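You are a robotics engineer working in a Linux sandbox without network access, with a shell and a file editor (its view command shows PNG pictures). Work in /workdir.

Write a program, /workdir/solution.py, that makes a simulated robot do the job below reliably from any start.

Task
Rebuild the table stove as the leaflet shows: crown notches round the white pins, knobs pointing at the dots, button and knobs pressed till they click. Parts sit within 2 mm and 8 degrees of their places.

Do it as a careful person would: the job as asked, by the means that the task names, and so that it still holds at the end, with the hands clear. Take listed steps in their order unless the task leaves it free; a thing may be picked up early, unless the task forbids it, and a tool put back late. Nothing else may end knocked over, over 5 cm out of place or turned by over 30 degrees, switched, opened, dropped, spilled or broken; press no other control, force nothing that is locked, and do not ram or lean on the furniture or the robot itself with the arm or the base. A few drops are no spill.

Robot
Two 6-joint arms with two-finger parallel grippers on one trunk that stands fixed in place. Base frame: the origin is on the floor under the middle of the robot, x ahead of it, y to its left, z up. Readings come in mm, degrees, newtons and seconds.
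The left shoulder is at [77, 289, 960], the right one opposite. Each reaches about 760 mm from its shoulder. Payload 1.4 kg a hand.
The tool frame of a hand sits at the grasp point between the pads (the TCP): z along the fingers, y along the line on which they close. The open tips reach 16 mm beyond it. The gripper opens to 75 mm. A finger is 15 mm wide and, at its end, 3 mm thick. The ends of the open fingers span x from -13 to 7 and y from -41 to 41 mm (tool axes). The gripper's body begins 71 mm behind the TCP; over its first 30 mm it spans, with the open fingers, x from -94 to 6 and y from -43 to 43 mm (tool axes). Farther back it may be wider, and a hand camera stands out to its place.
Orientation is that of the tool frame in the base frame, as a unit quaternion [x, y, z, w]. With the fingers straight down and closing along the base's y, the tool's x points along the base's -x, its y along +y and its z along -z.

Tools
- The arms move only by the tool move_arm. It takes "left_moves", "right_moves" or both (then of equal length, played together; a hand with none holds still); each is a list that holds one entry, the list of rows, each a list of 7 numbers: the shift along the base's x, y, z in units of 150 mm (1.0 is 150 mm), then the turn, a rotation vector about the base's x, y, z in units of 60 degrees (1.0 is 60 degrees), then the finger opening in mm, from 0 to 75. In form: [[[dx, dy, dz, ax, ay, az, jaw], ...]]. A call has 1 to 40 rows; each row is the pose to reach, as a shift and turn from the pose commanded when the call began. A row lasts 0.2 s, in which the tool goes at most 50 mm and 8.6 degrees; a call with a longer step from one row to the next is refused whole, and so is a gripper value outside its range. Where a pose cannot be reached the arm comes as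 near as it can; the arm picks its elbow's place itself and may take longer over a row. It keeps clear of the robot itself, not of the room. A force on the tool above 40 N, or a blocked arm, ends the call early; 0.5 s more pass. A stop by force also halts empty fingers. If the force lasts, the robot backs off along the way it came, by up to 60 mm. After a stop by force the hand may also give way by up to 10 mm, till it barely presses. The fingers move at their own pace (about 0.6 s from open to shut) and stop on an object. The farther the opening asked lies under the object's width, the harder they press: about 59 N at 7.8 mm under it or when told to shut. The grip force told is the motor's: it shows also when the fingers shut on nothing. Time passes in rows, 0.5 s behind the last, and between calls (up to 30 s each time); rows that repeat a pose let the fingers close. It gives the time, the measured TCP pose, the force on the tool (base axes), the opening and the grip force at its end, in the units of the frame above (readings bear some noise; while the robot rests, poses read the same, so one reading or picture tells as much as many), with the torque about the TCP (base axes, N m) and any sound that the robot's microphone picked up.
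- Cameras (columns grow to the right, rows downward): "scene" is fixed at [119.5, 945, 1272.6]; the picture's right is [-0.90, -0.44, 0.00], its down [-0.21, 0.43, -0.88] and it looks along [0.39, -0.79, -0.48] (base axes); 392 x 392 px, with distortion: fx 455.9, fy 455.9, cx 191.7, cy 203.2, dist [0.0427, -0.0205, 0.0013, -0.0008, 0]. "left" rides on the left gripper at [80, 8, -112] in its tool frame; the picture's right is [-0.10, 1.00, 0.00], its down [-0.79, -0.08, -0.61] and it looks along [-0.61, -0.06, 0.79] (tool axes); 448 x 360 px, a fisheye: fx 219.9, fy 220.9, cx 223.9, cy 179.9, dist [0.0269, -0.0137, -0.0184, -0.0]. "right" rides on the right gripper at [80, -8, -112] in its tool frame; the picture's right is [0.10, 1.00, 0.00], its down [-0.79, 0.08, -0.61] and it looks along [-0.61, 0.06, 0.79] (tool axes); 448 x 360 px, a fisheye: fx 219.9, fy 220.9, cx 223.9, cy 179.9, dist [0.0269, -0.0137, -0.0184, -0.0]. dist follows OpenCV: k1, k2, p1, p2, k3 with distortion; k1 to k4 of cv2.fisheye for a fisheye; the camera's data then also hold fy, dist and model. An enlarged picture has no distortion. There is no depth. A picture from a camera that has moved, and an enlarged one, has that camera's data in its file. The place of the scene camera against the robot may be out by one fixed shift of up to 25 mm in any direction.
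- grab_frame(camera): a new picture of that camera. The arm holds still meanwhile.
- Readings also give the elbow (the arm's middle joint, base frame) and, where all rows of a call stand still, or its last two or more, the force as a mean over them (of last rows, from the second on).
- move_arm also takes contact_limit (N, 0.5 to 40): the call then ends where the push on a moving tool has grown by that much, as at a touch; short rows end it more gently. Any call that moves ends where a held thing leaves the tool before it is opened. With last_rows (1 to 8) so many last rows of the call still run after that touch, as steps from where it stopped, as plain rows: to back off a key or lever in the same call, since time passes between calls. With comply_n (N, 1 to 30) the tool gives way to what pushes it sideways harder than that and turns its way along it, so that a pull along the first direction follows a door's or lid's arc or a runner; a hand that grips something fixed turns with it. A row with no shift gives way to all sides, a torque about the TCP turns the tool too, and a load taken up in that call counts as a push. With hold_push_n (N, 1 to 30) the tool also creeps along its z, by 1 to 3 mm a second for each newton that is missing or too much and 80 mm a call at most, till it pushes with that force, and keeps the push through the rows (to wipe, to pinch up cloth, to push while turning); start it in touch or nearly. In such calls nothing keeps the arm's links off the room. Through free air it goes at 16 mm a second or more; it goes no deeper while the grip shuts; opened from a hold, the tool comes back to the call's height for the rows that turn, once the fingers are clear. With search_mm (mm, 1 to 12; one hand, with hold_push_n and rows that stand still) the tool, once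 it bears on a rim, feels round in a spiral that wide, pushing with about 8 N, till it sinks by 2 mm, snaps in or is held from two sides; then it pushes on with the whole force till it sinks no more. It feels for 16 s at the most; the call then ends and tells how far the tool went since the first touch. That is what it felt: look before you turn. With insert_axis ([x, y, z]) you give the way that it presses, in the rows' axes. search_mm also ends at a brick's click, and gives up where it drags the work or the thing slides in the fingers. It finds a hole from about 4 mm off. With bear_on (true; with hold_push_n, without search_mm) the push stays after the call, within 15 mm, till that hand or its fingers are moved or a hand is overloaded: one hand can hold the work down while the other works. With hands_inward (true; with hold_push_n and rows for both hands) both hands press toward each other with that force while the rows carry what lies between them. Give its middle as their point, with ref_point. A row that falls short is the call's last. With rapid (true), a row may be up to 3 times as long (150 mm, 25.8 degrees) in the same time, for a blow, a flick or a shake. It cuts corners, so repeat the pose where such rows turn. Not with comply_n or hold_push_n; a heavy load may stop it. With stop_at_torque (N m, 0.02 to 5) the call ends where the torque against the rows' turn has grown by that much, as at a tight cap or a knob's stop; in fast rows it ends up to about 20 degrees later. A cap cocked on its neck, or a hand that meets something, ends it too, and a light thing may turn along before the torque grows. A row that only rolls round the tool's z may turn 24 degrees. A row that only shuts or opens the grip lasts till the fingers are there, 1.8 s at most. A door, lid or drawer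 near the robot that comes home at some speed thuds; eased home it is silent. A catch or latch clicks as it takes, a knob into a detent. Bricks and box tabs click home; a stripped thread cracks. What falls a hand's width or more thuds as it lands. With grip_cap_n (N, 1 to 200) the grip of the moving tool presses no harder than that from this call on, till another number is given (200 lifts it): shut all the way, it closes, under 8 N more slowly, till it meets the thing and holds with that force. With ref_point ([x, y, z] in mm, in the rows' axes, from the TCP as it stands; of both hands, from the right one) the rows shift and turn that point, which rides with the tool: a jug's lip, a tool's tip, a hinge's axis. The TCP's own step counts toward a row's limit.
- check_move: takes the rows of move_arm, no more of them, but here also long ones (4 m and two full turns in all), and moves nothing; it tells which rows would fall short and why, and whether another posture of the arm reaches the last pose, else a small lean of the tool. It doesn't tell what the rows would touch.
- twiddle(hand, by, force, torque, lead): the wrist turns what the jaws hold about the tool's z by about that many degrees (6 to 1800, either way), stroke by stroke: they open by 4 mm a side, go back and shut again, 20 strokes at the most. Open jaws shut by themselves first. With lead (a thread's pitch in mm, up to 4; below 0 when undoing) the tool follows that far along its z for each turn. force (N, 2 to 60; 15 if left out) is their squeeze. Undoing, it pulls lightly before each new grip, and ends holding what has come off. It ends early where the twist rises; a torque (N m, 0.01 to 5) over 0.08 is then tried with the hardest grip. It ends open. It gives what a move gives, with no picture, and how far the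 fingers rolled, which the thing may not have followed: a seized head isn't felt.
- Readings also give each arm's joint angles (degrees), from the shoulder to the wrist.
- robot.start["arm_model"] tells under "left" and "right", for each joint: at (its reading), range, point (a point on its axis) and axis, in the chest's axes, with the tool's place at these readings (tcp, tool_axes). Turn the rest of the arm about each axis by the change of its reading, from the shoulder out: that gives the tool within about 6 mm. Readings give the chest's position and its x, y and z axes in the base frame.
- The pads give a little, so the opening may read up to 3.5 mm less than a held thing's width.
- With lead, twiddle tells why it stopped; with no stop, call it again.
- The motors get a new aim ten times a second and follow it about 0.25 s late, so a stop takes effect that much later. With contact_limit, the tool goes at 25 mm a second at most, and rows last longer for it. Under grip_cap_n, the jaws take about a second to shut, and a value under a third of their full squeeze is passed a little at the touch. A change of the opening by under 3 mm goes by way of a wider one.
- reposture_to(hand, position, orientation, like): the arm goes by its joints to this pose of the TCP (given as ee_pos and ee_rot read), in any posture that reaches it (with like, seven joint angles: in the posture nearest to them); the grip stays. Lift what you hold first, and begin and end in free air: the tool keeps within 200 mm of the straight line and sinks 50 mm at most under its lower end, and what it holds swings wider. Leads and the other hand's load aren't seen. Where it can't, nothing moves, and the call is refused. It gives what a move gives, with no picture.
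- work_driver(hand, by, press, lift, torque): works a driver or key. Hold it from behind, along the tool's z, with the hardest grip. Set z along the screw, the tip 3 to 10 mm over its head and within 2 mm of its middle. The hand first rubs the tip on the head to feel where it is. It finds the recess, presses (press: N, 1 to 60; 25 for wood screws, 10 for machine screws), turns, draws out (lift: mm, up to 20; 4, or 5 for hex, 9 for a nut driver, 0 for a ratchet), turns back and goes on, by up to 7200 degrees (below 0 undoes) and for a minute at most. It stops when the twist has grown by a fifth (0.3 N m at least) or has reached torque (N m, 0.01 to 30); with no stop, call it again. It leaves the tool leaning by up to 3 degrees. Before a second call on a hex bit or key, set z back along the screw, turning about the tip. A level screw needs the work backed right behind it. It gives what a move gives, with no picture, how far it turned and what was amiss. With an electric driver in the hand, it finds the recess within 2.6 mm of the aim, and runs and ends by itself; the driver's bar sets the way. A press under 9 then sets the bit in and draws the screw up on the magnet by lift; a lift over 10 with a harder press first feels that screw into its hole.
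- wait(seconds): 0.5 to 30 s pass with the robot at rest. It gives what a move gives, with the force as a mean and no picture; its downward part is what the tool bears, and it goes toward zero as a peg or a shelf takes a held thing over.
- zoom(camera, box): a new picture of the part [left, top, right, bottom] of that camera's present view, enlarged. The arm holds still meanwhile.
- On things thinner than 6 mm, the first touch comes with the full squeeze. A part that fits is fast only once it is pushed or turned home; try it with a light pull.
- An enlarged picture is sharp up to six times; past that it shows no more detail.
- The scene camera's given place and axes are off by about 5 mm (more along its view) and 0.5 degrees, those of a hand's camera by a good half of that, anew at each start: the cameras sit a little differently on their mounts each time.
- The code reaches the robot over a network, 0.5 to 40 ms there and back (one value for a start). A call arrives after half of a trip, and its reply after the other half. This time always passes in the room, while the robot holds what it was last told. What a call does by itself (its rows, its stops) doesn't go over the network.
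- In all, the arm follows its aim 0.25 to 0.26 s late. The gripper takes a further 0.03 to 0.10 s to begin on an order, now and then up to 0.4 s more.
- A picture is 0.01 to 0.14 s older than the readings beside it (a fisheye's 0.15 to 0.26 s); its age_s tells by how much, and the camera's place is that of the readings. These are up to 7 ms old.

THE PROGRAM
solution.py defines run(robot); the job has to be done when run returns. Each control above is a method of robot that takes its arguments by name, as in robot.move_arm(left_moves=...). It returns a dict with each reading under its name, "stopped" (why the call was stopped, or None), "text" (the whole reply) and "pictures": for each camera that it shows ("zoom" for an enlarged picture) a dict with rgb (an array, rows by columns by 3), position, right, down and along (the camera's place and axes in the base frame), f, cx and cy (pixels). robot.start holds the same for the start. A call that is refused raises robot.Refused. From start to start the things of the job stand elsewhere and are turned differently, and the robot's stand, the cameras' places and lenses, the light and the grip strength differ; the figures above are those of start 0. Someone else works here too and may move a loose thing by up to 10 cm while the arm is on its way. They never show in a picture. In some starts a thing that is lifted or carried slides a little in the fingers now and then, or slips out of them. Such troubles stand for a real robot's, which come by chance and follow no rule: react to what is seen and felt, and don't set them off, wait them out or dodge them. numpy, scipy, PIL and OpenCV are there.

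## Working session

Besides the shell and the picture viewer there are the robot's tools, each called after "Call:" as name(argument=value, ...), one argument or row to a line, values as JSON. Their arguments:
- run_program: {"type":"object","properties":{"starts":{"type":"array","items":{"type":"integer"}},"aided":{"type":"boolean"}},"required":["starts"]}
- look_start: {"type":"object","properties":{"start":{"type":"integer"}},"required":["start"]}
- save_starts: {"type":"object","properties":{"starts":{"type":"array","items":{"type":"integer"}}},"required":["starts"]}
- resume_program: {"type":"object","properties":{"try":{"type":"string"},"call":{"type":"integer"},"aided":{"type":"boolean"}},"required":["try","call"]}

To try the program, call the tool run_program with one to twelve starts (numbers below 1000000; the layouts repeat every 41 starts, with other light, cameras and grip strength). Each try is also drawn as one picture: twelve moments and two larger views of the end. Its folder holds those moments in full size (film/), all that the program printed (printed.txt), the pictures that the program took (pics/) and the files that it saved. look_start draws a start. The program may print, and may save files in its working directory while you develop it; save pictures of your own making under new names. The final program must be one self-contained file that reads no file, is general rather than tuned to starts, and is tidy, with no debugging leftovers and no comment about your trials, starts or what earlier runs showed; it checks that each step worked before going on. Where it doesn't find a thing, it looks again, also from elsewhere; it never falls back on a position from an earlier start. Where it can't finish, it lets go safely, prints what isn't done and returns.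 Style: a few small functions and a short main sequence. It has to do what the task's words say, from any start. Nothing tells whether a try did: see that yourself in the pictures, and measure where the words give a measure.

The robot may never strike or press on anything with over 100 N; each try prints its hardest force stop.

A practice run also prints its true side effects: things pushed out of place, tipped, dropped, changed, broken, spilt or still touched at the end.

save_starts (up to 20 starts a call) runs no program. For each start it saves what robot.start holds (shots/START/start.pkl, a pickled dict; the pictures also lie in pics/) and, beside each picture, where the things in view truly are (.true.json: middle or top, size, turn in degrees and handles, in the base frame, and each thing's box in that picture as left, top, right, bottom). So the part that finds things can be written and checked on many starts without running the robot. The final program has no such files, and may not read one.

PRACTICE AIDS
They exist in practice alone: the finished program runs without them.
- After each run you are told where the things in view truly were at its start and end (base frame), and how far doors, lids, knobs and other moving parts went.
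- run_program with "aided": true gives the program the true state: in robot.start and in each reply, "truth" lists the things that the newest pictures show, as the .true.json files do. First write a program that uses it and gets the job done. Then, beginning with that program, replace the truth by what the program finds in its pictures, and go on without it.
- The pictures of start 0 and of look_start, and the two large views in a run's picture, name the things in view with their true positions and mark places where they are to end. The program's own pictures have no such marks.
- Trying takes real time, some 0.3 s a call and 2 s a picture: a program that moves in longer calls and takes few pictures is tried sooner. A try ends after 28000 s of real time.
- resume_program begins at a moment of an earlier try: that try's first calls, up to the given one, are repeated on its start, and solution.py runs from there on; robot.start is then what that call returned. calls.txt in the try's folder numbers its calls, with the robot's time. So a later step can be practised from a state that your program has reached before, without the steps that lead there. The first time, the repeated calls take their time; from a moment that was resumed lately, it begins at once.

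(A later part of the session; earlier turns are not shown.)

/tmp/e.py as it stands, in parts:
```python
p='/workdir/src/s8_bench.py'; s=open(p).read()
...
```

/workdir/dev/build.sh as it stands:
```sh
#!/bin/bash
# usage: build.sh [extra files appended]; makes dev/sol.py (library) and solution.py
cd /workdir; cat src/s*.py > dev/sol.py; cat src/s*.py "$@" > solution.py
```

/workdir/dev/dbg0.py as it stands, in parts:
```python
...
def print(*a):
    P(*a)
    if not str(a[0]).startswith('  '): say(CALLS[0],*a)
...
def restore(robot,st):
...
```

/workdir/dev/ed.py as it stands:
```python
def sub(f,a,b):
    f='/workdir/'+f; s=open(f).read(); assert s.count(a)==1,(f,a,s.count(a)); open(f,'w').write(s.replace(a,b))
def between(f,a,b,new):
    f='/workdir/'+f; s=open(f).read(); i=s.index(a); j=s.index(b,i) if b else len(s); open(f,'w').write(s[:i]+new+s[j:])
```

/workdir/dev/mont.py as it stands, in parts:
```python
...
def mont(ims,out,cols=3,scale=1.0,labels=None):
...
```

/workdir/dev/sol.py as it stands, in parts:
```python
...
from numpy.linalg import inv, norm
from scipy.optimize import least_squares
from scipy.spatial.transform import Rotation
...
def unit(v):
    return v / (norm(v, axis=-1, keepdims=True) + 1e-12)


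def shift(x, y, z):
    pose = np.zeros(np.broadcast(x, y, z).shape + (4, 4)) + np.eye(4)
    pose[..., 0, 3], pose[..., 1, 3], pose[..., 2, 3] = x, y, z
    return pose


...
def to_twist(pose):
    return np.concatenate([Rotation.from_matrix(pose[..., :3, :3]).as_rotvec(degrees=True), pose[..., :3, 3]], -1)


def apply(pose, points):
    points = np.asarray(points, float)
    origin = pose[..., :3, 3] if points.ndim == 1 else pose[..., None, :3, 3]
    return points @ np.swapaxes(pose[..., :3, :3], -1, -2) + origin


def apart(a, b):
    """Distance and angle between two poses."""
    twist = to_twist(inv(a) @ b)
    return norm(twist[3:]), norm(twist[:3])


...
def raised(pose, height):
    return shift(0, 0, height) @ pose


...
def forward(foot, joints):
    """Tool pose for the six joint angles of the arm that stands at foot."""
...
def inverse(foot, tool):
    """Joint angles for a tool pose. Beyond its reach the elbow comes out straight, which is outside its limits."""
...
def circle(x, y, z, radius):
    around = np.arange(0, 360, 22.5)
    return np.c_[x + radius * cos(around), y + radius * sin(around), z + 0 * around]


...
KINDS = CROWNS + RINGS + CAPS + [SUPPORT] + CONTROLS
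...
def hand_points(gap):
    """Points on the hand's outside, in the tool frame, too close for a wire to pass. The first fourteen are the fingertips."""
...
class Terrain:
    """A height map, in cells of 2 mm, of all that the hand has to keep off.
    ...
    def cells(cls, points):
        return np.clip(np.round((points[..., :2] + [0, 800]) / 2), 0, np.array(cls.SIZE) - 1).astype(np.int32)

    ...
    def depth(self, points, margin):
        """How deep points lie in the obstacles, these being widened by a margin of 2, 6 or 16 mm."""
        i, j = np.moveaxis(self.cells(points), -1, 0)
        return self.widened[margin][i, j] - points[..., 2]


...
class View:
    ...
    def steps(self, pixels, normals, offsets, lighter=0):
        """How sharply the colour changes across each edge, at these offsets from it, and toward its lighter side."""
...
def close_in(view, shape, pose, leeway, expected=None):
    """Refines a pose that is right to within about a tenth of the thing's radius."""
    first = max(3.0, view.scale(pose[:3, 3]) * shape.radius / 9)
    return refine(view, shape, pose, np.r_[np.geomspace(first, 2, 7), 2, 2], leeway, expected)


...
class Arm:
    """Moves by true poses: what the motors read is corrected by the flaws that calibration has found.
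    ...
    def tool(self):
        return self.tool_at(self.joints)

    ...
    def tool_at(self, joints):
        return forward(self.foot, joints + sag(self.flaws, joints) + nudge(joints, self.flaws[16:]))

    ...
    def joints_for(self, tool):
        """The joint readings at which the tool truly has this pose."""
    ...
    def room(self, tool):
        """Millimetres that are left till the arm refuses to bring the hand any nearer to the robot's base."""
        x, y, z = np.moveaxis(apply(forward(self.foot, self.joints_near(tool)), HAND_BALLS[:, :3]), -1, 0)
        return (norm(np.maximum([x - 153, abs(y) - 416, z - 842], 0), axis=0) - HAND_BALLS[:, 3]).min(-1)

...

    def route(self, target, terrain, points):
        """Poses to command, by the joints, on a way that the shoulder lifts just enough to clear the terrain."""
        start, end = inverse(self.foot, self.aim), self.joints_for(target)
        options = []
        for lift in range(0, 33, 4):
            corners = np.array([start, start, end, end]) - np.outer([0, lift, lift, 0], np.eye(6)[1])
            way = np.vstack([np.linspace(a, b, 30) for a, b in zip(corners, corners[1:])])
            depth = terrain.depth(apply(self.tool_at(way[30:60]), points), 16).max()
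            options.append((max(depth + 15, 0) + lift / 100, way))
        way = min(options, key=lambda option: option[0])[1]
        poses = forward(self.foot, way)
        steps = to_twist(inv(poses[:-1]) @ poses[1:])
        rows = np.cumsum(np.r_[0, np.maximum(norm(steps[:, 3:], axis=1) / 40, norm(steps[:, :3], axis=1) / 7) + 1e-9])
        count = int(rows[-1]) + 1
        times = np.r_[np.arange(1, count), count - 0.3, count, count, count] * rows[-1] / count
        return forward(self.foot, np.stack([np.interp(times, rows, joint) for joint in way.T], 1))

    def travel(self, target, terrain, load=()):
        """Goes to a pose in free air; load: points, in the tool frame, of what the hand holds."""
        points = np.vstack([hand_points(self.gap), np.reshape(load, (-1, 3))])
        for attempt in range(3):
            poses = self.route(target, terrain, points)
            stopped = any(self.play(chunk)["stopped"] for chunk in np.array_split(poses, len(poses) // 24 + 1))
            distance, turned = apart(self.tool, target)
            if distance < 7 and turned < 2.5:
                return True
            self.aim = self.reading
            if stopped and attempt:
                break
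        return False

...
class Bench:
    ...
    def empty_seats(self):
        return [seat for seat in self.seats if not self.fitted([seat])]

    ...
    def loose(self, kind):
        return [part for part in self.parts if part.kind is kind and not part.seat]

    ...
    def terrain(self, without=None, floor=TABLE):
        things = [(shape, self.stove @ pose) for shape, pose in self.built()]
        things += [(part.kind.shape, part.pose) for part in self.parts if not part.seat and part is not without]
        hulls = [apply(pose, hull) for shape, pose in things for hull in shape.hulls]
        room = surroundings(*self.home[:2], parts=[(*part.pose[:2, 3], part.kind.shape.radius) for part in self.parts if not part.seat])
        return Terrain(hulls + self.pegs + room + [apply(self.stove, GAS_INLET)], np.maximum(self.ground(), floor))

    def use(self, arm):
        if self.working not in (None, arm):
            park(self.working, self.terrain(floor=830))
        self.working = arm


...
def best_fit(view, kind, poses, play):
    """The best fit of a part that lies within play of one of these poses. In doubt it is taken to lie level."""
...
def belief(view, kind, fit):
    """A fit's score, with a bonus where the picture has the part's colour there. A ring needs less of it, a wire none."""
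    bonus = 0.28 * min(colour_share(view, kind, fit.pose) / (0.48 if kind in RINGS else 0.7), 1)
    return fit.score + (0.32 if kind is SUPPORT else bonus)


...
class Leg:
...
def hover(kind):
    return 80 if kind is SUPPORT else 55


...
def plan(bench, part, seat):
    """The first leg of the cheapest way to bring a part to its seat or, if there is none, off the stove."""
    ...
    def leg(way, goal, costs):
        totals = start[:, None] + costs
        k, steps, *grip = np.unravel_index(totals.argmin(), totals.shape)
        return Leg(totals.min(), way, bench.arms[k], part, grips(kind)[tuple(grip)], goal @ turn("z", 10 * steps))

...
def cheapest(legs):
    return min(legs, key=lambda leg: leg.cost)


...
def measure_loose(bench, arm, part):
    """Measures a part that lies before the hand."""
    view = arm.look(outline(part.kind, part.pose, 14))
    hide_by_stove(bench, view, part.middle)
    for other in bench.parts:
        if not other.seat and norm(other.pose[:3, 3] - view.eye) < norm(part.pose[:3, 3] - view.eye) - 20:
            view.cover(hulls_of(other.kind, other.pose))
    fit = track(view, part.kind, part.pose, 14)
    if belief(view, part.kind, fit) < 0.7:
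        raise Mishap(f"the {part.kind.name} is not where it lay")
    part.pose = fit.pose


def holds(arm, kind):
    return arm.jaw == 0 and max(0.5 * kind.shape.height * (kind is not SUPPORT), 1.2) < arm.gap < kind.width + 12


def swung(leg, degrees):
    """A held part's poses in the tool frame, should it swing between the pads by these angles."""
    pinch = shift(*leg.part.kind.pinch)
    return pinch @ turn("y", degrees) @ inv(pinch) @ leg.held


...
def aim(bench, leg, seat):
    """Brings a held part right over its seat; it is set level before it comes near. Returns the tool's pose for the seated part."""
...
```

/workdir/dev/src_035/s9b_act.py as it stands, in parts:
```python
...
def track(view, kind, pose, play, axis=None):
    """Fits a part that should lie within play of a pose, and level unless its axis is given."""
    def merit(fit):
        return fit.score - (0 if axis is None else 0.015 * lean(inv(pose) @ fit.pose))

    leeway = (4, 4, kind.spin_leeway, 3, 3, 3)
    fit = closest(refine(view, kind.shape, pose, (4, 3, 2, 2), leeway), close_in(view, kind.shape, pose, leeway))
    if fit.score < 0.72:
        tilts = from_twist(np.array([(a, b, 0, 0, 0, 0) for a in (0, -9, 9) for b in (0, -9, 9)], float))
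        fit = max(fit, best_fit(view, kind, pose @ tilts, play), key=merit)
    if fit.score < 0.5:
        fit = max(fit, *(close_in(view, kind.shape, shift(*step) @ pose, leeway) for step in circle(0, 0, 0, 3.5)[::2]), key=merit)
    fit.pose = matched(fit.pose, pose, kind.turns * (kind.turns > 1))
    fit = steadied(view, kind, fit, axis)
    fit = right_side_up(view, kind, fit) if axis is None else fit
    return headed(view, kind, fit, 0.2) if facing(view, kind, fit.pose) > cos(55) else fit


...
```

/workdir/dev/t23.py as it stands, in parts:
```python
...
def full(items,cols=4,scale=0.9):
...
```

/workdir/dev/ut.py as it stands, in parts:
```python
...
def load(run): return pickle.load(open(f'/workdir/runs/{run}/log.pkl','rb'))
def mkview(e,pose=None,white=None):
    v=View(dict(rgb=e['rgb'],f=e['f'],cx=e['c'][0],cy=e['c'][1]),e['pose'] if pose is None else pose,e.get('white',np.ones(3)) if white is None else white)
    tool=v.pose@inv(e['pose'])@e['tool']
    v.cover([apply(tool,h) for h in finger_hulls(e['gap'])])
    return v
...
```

View /workdir/v/m.png

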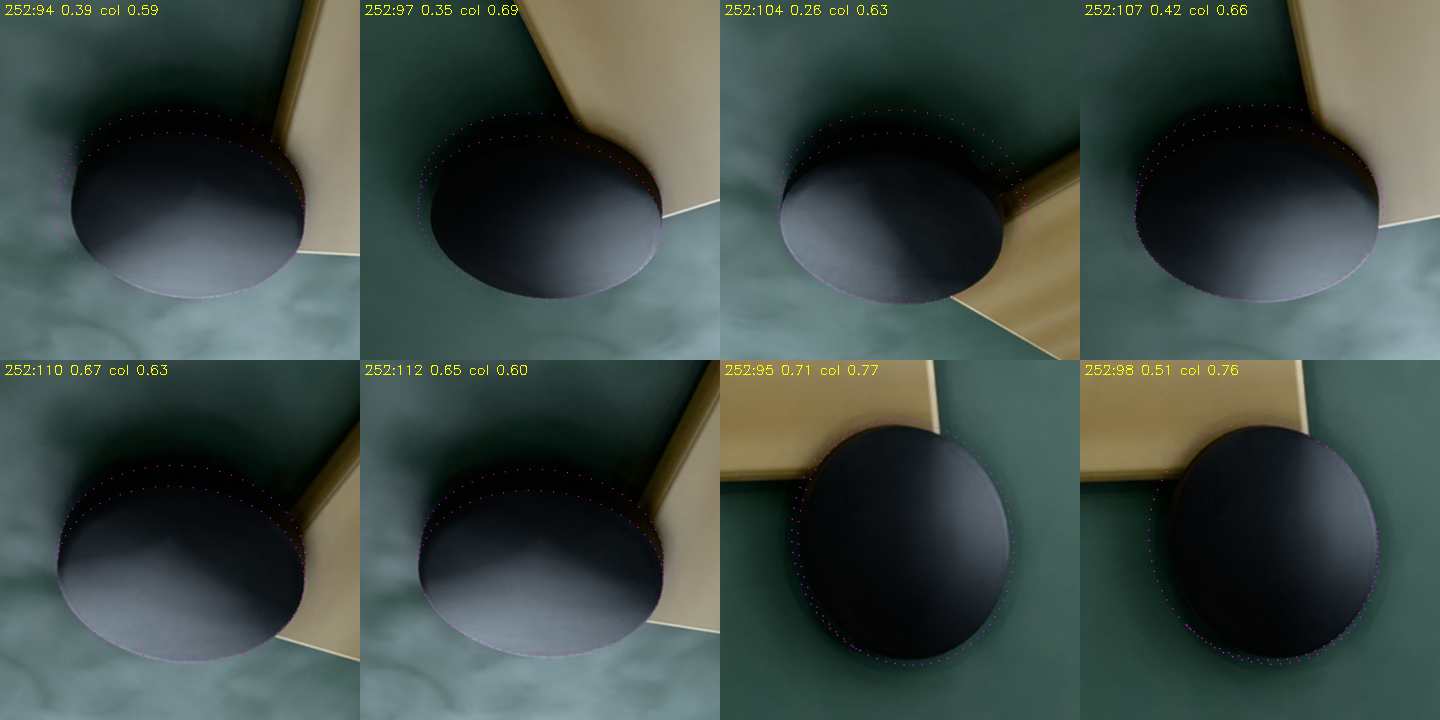

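```bash
cd /workdir/dev; cp sol.py sol_035.py; python - <<'E'
from ed import *
between('src/s6_arm.py','    def route(self','        poses = forward(self.foot, way)\n','''    def clear_way(self, target, terrain, load):
        """Joint angles on a way that the shoulder lifts just enough to clear the terrain. A load rises only where it has to."""
        def lifted(lifts):
            return straight - lifts[..., None] * np.eye(6)[1]

        def shortfall(lifts, clearance, lowest=0):
            tools = self.tool_at(lifted(lifts))
            return np.maximum(terrain.depth(apply(tools, points), 16).max(-1) + clearance, lowest - tools[..., 2, 3]).clip(0)

        straight = np.linspace(inverse(self.foot, self.aim), self.joints_for(target), 30)
        points = np.vstack([hand_points(self.gap), np.reshape(load, (-1, 3))])
        options = np.outer(range(0, 33, 4), np.ones(30))
        if len(load):
            levels = np.arange(-15, 33, 1.5)
            needed = levels[shortfall(levels[:, None], 24, min(self.tool[2, 3], target[2, 3])).argmin(0)]
            needed[[0, -1]] = 0
            options = np.vstack([options, uniform_filter1d(maximum_filter1d(needed, 5), 3)])
        way = lifted(options[(shortfall(options, 15).max(1) + options.mean(1) / 100).argmin()])
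        return np.vstack([np.linspace(straight[0], way[0], 30), way, np.linspace(way[-1], straight[-1], 30)])

    def paced(self, way, pace):
        """Poses to command, one a row, along a way of joint angles."""
''')
sub('src/s6_arm.py','norm(steps[:, :3], axis=1) / 7) + 1e-9])','norm(steps[:, :3], axis=1) / 7) / pace + 1e-9])')
sub('src/s6_arm.py','''        """Goes to a pose in free air; load: points, in the tool frame, of what the hand holds."""
        points = np.vstack([hand_points(self.gap), np.reshape(load, (-1, 3))])
''','''        """Goes to a pose in free air. A load, given by points in the tool frame, is carried slowly."""
''')
sub('src/s6_arm.py','poses = self.route(target, terrain, points)','poses = self.paced(self.clear_way(target, terrain, load), 0.4 if len(load) else 1)')
sub('src/s1_geo.py','from scipy.optimize','from scipy.ndimage import maximum_filter1d, uniform_filter1d\nfrom scipy.optimize')
E
./build.sh; cat > t85.py <<'E'
# carrying ways, old and new, on logged states
from ut import *
import sol_035 as O, matplotlib; matplotlib.use('Agg'); import matplotlib.pyplot as plt
E
python -c "import matplotlib" 2>&1; cat > t85.py <<'E'
# carrying ways, old and new, on logged states
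from ut import *
import sol_035 as O
exec(open('dbg0.py').read().split("def restore")[1].split("@wrap")[0].join(["def restore",""]))
ims=[];lab=[];S=[]
for run in sys.argv[1:]:
    sts=[e for e in load(run) if e['kind']=='state' and len(e['parts'])==11]
    for st in sts[::2]:
        b=restore(None,st)
        if not b.empty_seats(): continue
        seat=b.empty_seats()[0]; leg=cheapest(plan(b,p,seat) for p in b.loose(seat.kind)); a=leg.arm; k=leg.part.kind
        a.aim=a.reading=forward(a.foot,a.joints_for(raised(leg.part.pose@leg.grip,hover(k)))); a.gap=k.width; leg.held=inv(leg.grip)
        target=raised(leg.goal@leg.grip,hover(k)+(seat.depth-30 if leg.way=='seat' else -10)); T=b.terrain(without=leg.part)
        ld=apply(swung(leg,[-12,0,12]),k.shape.points[::7]); pts=np.vstack([hand_points(a.gap),ld.reshape(-1,3)])
        t=time.time(); new=a.paced(a.clear_way(target,T,ld),.4); t=time.time()-t; old=O.Arm.route(a,target,T,pts)
        assert np.allclose(a.paced(a.clear_way(target,T,()),1),O.Arm.route(a,target,T,hand_points(a.gap)))
        im=np.full((220,375,3),255,np.uint8); row=[]
        for P,col in ((old,(0,0,255)),(new,(0,150,0))):
            tl=a.tool_at(inverse(a.foot,np.vstack([a.aim[None],P]))); m=apply(tl@leg.held,[0,0,0]); s=np.r_[0,np.cumsum(norm(np.diff(m[:,:2],axis=0),axis=1))]
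            g=T.heights[tuple(Terrain.cells(m).T)]
            for z,c in ((m[:,2],col),(g,(0,0,0))): cv2.polylines(im,[np.int32(np.c_[5+s*.5,215-(z-740)*.8])],False,c)
            row+=[(m[:,2]-g).mean(),(m[:,2]-g).max(),-T.depth(apply(tl,pts),16).max(),len(P),a.room(tl).min()]
        S.append(row+[t]); ims.append(im); lab.append(k.name)
print(np.percentile(S,[0,50,100],axis=0)); mont([255-i for i in ims[:24]],'/workdir/v/m.png',4,1,lab)
E
time python t85.py 035_start276 035_start264 035_start249
```

```text
Traceback (most recent call last):
  File "<string>", line 1, in <module>
    import matplotlib
ModuleNotFoundError: No module named 'matplotlib'
[[ 43.44  54.36 -21.24  10.    20.74  42.96  54.05 -21.24  17.    20.74   0.02]
 [ 63.54 105.13  22.08  19.5  112.65  57.05  97.39  22.31  40.5  112.65   0.02]
 [106.65 194.53  41.87  43.   223.09  86.16 177.34  31.47  99.   218.98   0.03]]
real	0m36.935s
user	0m34.915s
sys	0m1.321s
```

View /workdir/v/m.png

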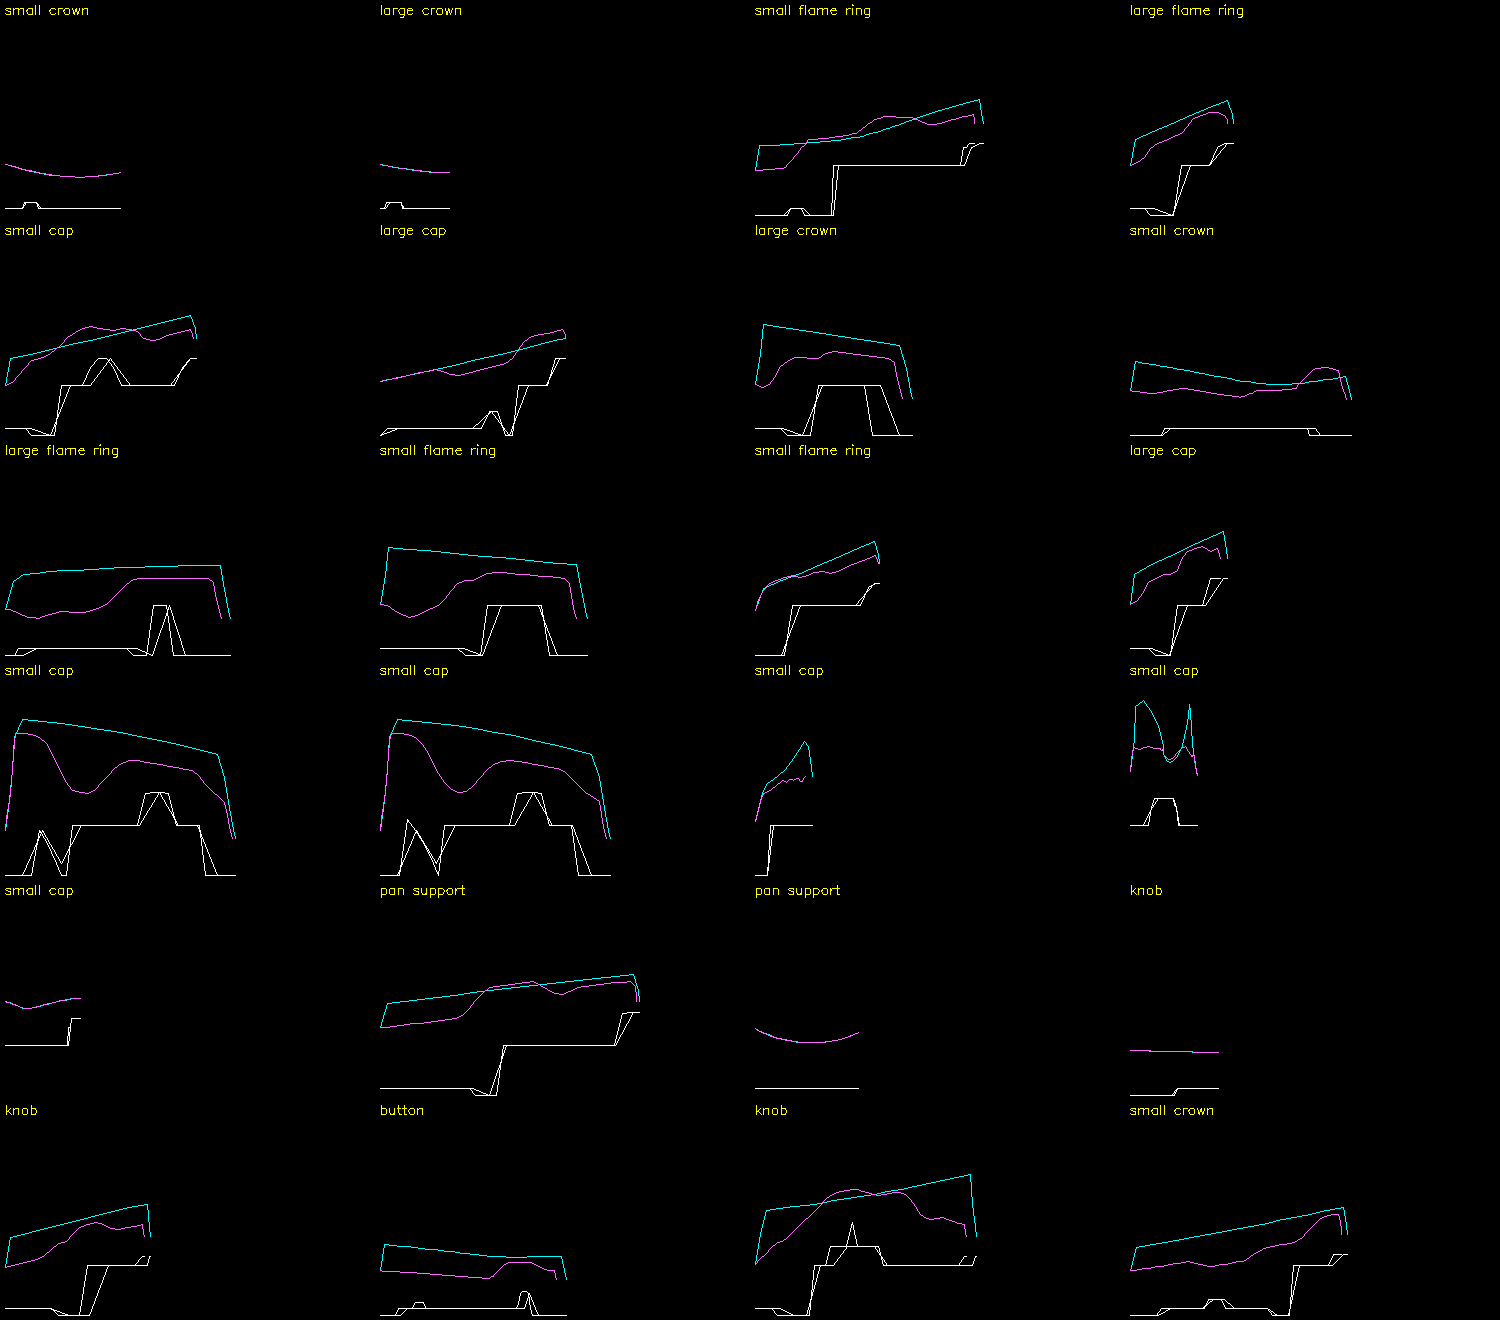

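```bash
cd /workdir/dev; python - <<'E'
from ed import *
sub('src/s9b_act.py','''        fit = max(fit, *(close_in(view, kind.shape, shift(*step) @ pose, leeway) for step in circle(0, 0, 0, 3.5)[::2]), key=merit)
''','''        aside = [close_in(view, kind.shape, shift(*step) @ pose, leeway) for step in circle(0, 0, 0, 3.5)[::2]]
        along = [best_fit(view, kind, shift(*step * unit(pose[:3, 3] - view.eye)) @ pose[None], play) for step in (play, -play)]
        fit = max(fit, *aside, *along, key=merit)
''')
E
./build.sh; cat > t86.py <<'E'
# track on the weak fits of logged runs
from ut import *
from multiprocessing import Pool
K={k.name:k for k in KINDS}
def job(d):
    out=[]
    for i,e in enumerate(pickle.load(open(d+'/log.pkl','rb'))):
        if e['kind']!='look' or 'prior' not in e or e['fits'][0][2]>=.5 or e['fits'][0][0]=='pan support' and '033' in d: continue
        name,old,s=e['fits'][0]; k=K[name]; v=mkview(e); p=e['prior']
        f=track(v,k,p,{'measure_held':6,'measure_loose':14}.get(e['tag'],8),p[:3,2] if e['tag']=='measure_held' else None)
        out.append('%s:%d %s %s %.2f->%.2f belief %.2f %s'%(d[-12:],i,e['tag'],name,s,f.score,belief(v,k,f),to_twist(inv(p)@f.pose).round(0)))
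    return out
with Pool(2) as p: print('\n'.join(sum(p.map(job,sorted(d for a in sys.argv[1:] for d in glob.glob(f'/workdir/runs/{a}_start*')),1),[])[:40]))
E
python t86.py 035 033
```

```text
033_start212:141 measure_loose small cap 0.47->0.47 belief 0.75 [-11.  -1.  -0.   1.   0.   0.]
033_start218:145 measure_held small cap 0.31->0.81 belief 1.09 [-0.  0. -0. -0. -0.  0.]
033_start224:117 measure_held small cap 0.47->0.44 belief 0.72 [ 0.  0.  0. -0. -0.  0.]
033_start224:122 measure_loose small cap 0.00->0.02 belief 0.02 [  0.   0.   0.   5. -26. -12.]
033_start228:206 misplacement button 0.48->0.48 belief 0.76 [-1. -0.  0. -1.  1. -3.]
035_start205:123 measure_loose small cap 0.49->0.56 belief 0.81 [ 0. -2. -0.  0. -2.  1.]
035_start205:180 measure_loose knob 0.50->0.50 belief 0.78 [ 0. -0.  0. -4. -0.  5.]
035_start205:223 misplacement button 0.48->0.48 belief 0.76 [-1.  0. -0.  3.  1. -5.]
035_start205:229 misplacement pan support 0.49->0.49 belief 0.81 [-0.  1. -0. -1. -1. -2.]
035_start247:122 measure_loose small cap 0.47->0.47 belief 0.75 [ 6.  3. -0. -1.  3.  2.]
035_start247:177 measure_loose button 0.48->0.48 belief 0.76 [-0.  1. -0. -0. -3. -1.]
035_start247:206 measure_held knob 0.15->0.58 belief 0.86 [-0. -0. -0. -0.  0.  0.]
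035_start252:94 measure_loose large cap 0.39->0.68 belief 0.93 [  1.   1.   0.   4.   2. -13.]
035_start252:97 measure_loose large cap 0.35->0.69 belief 0.97 [  1.   0.   0.   3.   2. -13.]
035_start252:101 measure_loose large cap 0.34->0.68 belief 0.93 [  0.   0.   0.  12.   6. -14.]
035_start252:104 measure_loose large cap 0.26->0.75 belief 1.03 [  1.   0.   0.   8.   2. -14.]
035_start252:107 measure_loose large cap 0.42->0.38 belief 0.64 [ -1.  -2.  -0.   6.   3. -11.]
035_start255:48 measure_loose small crown 0.06->0.10 belief 0.18 [-0.  0. -0. -7. 22.  9.]
035_start257:61 measure_loose large crown 0.05->0.05 belief 0.05 [  1.  -0.  -0. -11. -13.   9.]
035_start262:48 measure_loose small crown 0.02->0.02 belief 0.03 [ -0.   0.  -0.  16. -11.   0.]
035_start262:131 measure_held small cap 0.48->0.92 belief 1.20 [-0.  0.  0. -0. -0. -0.]
035_start264:107 measure_loose small flame ring 0.07->0.07 belief 0.11 [-0.  1.  0. -3. 15. 14.]
035_start264:141 measure_held small cap 0.43->0.49 belief 0.50 [-1. -2. -0.  1. -1. -0.]
035_start264:142 measure_held small cap 0.21->0.61 belief 0.81 [ 0. -1. -0. -1. -1. -0.]
035_start264:157 measure_held small cap 0.45->0.44 belief 0.47 [ 1. -3.  0. -3. -1. -1.]
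035_start264:173 measure_loose small cap 0.44->0.44 belief 0.66 [ 0. -0. -0.  0.  1. -1.]
035_start264:183 measure_loose small cap 0.43->0.43 belief 0.62 [ 0. -0. -0. -1. -0. -1.]
```

```bash
cd /workdir/dev; python - <<'E'
from ed import *
sub('src/s9b_act.py','''    """Measures a part that lies before the hand."""''','''    """Measures a part that lies before the hand. A poorer fit will do if it agrees with the last one."""''')
sub('src/s9b_act.py','''    if belief(view, part.kind, fit) < 0.7:''','''    if belief(view, part.kind, fit) < (0.58 if apart(fit.pose, part.pose)[0] < 2.5 else 0.7):''')
E
./build.sh dev/dbg0.py; python lint.py sol.py | grep -v "unused local"; cp -r ../src src_036; rm -f ../runs/032_*/log.pkl
```

```text
unused globals ['run', 'stove_shape']
stored only set()
max line 141 lines 1917
```

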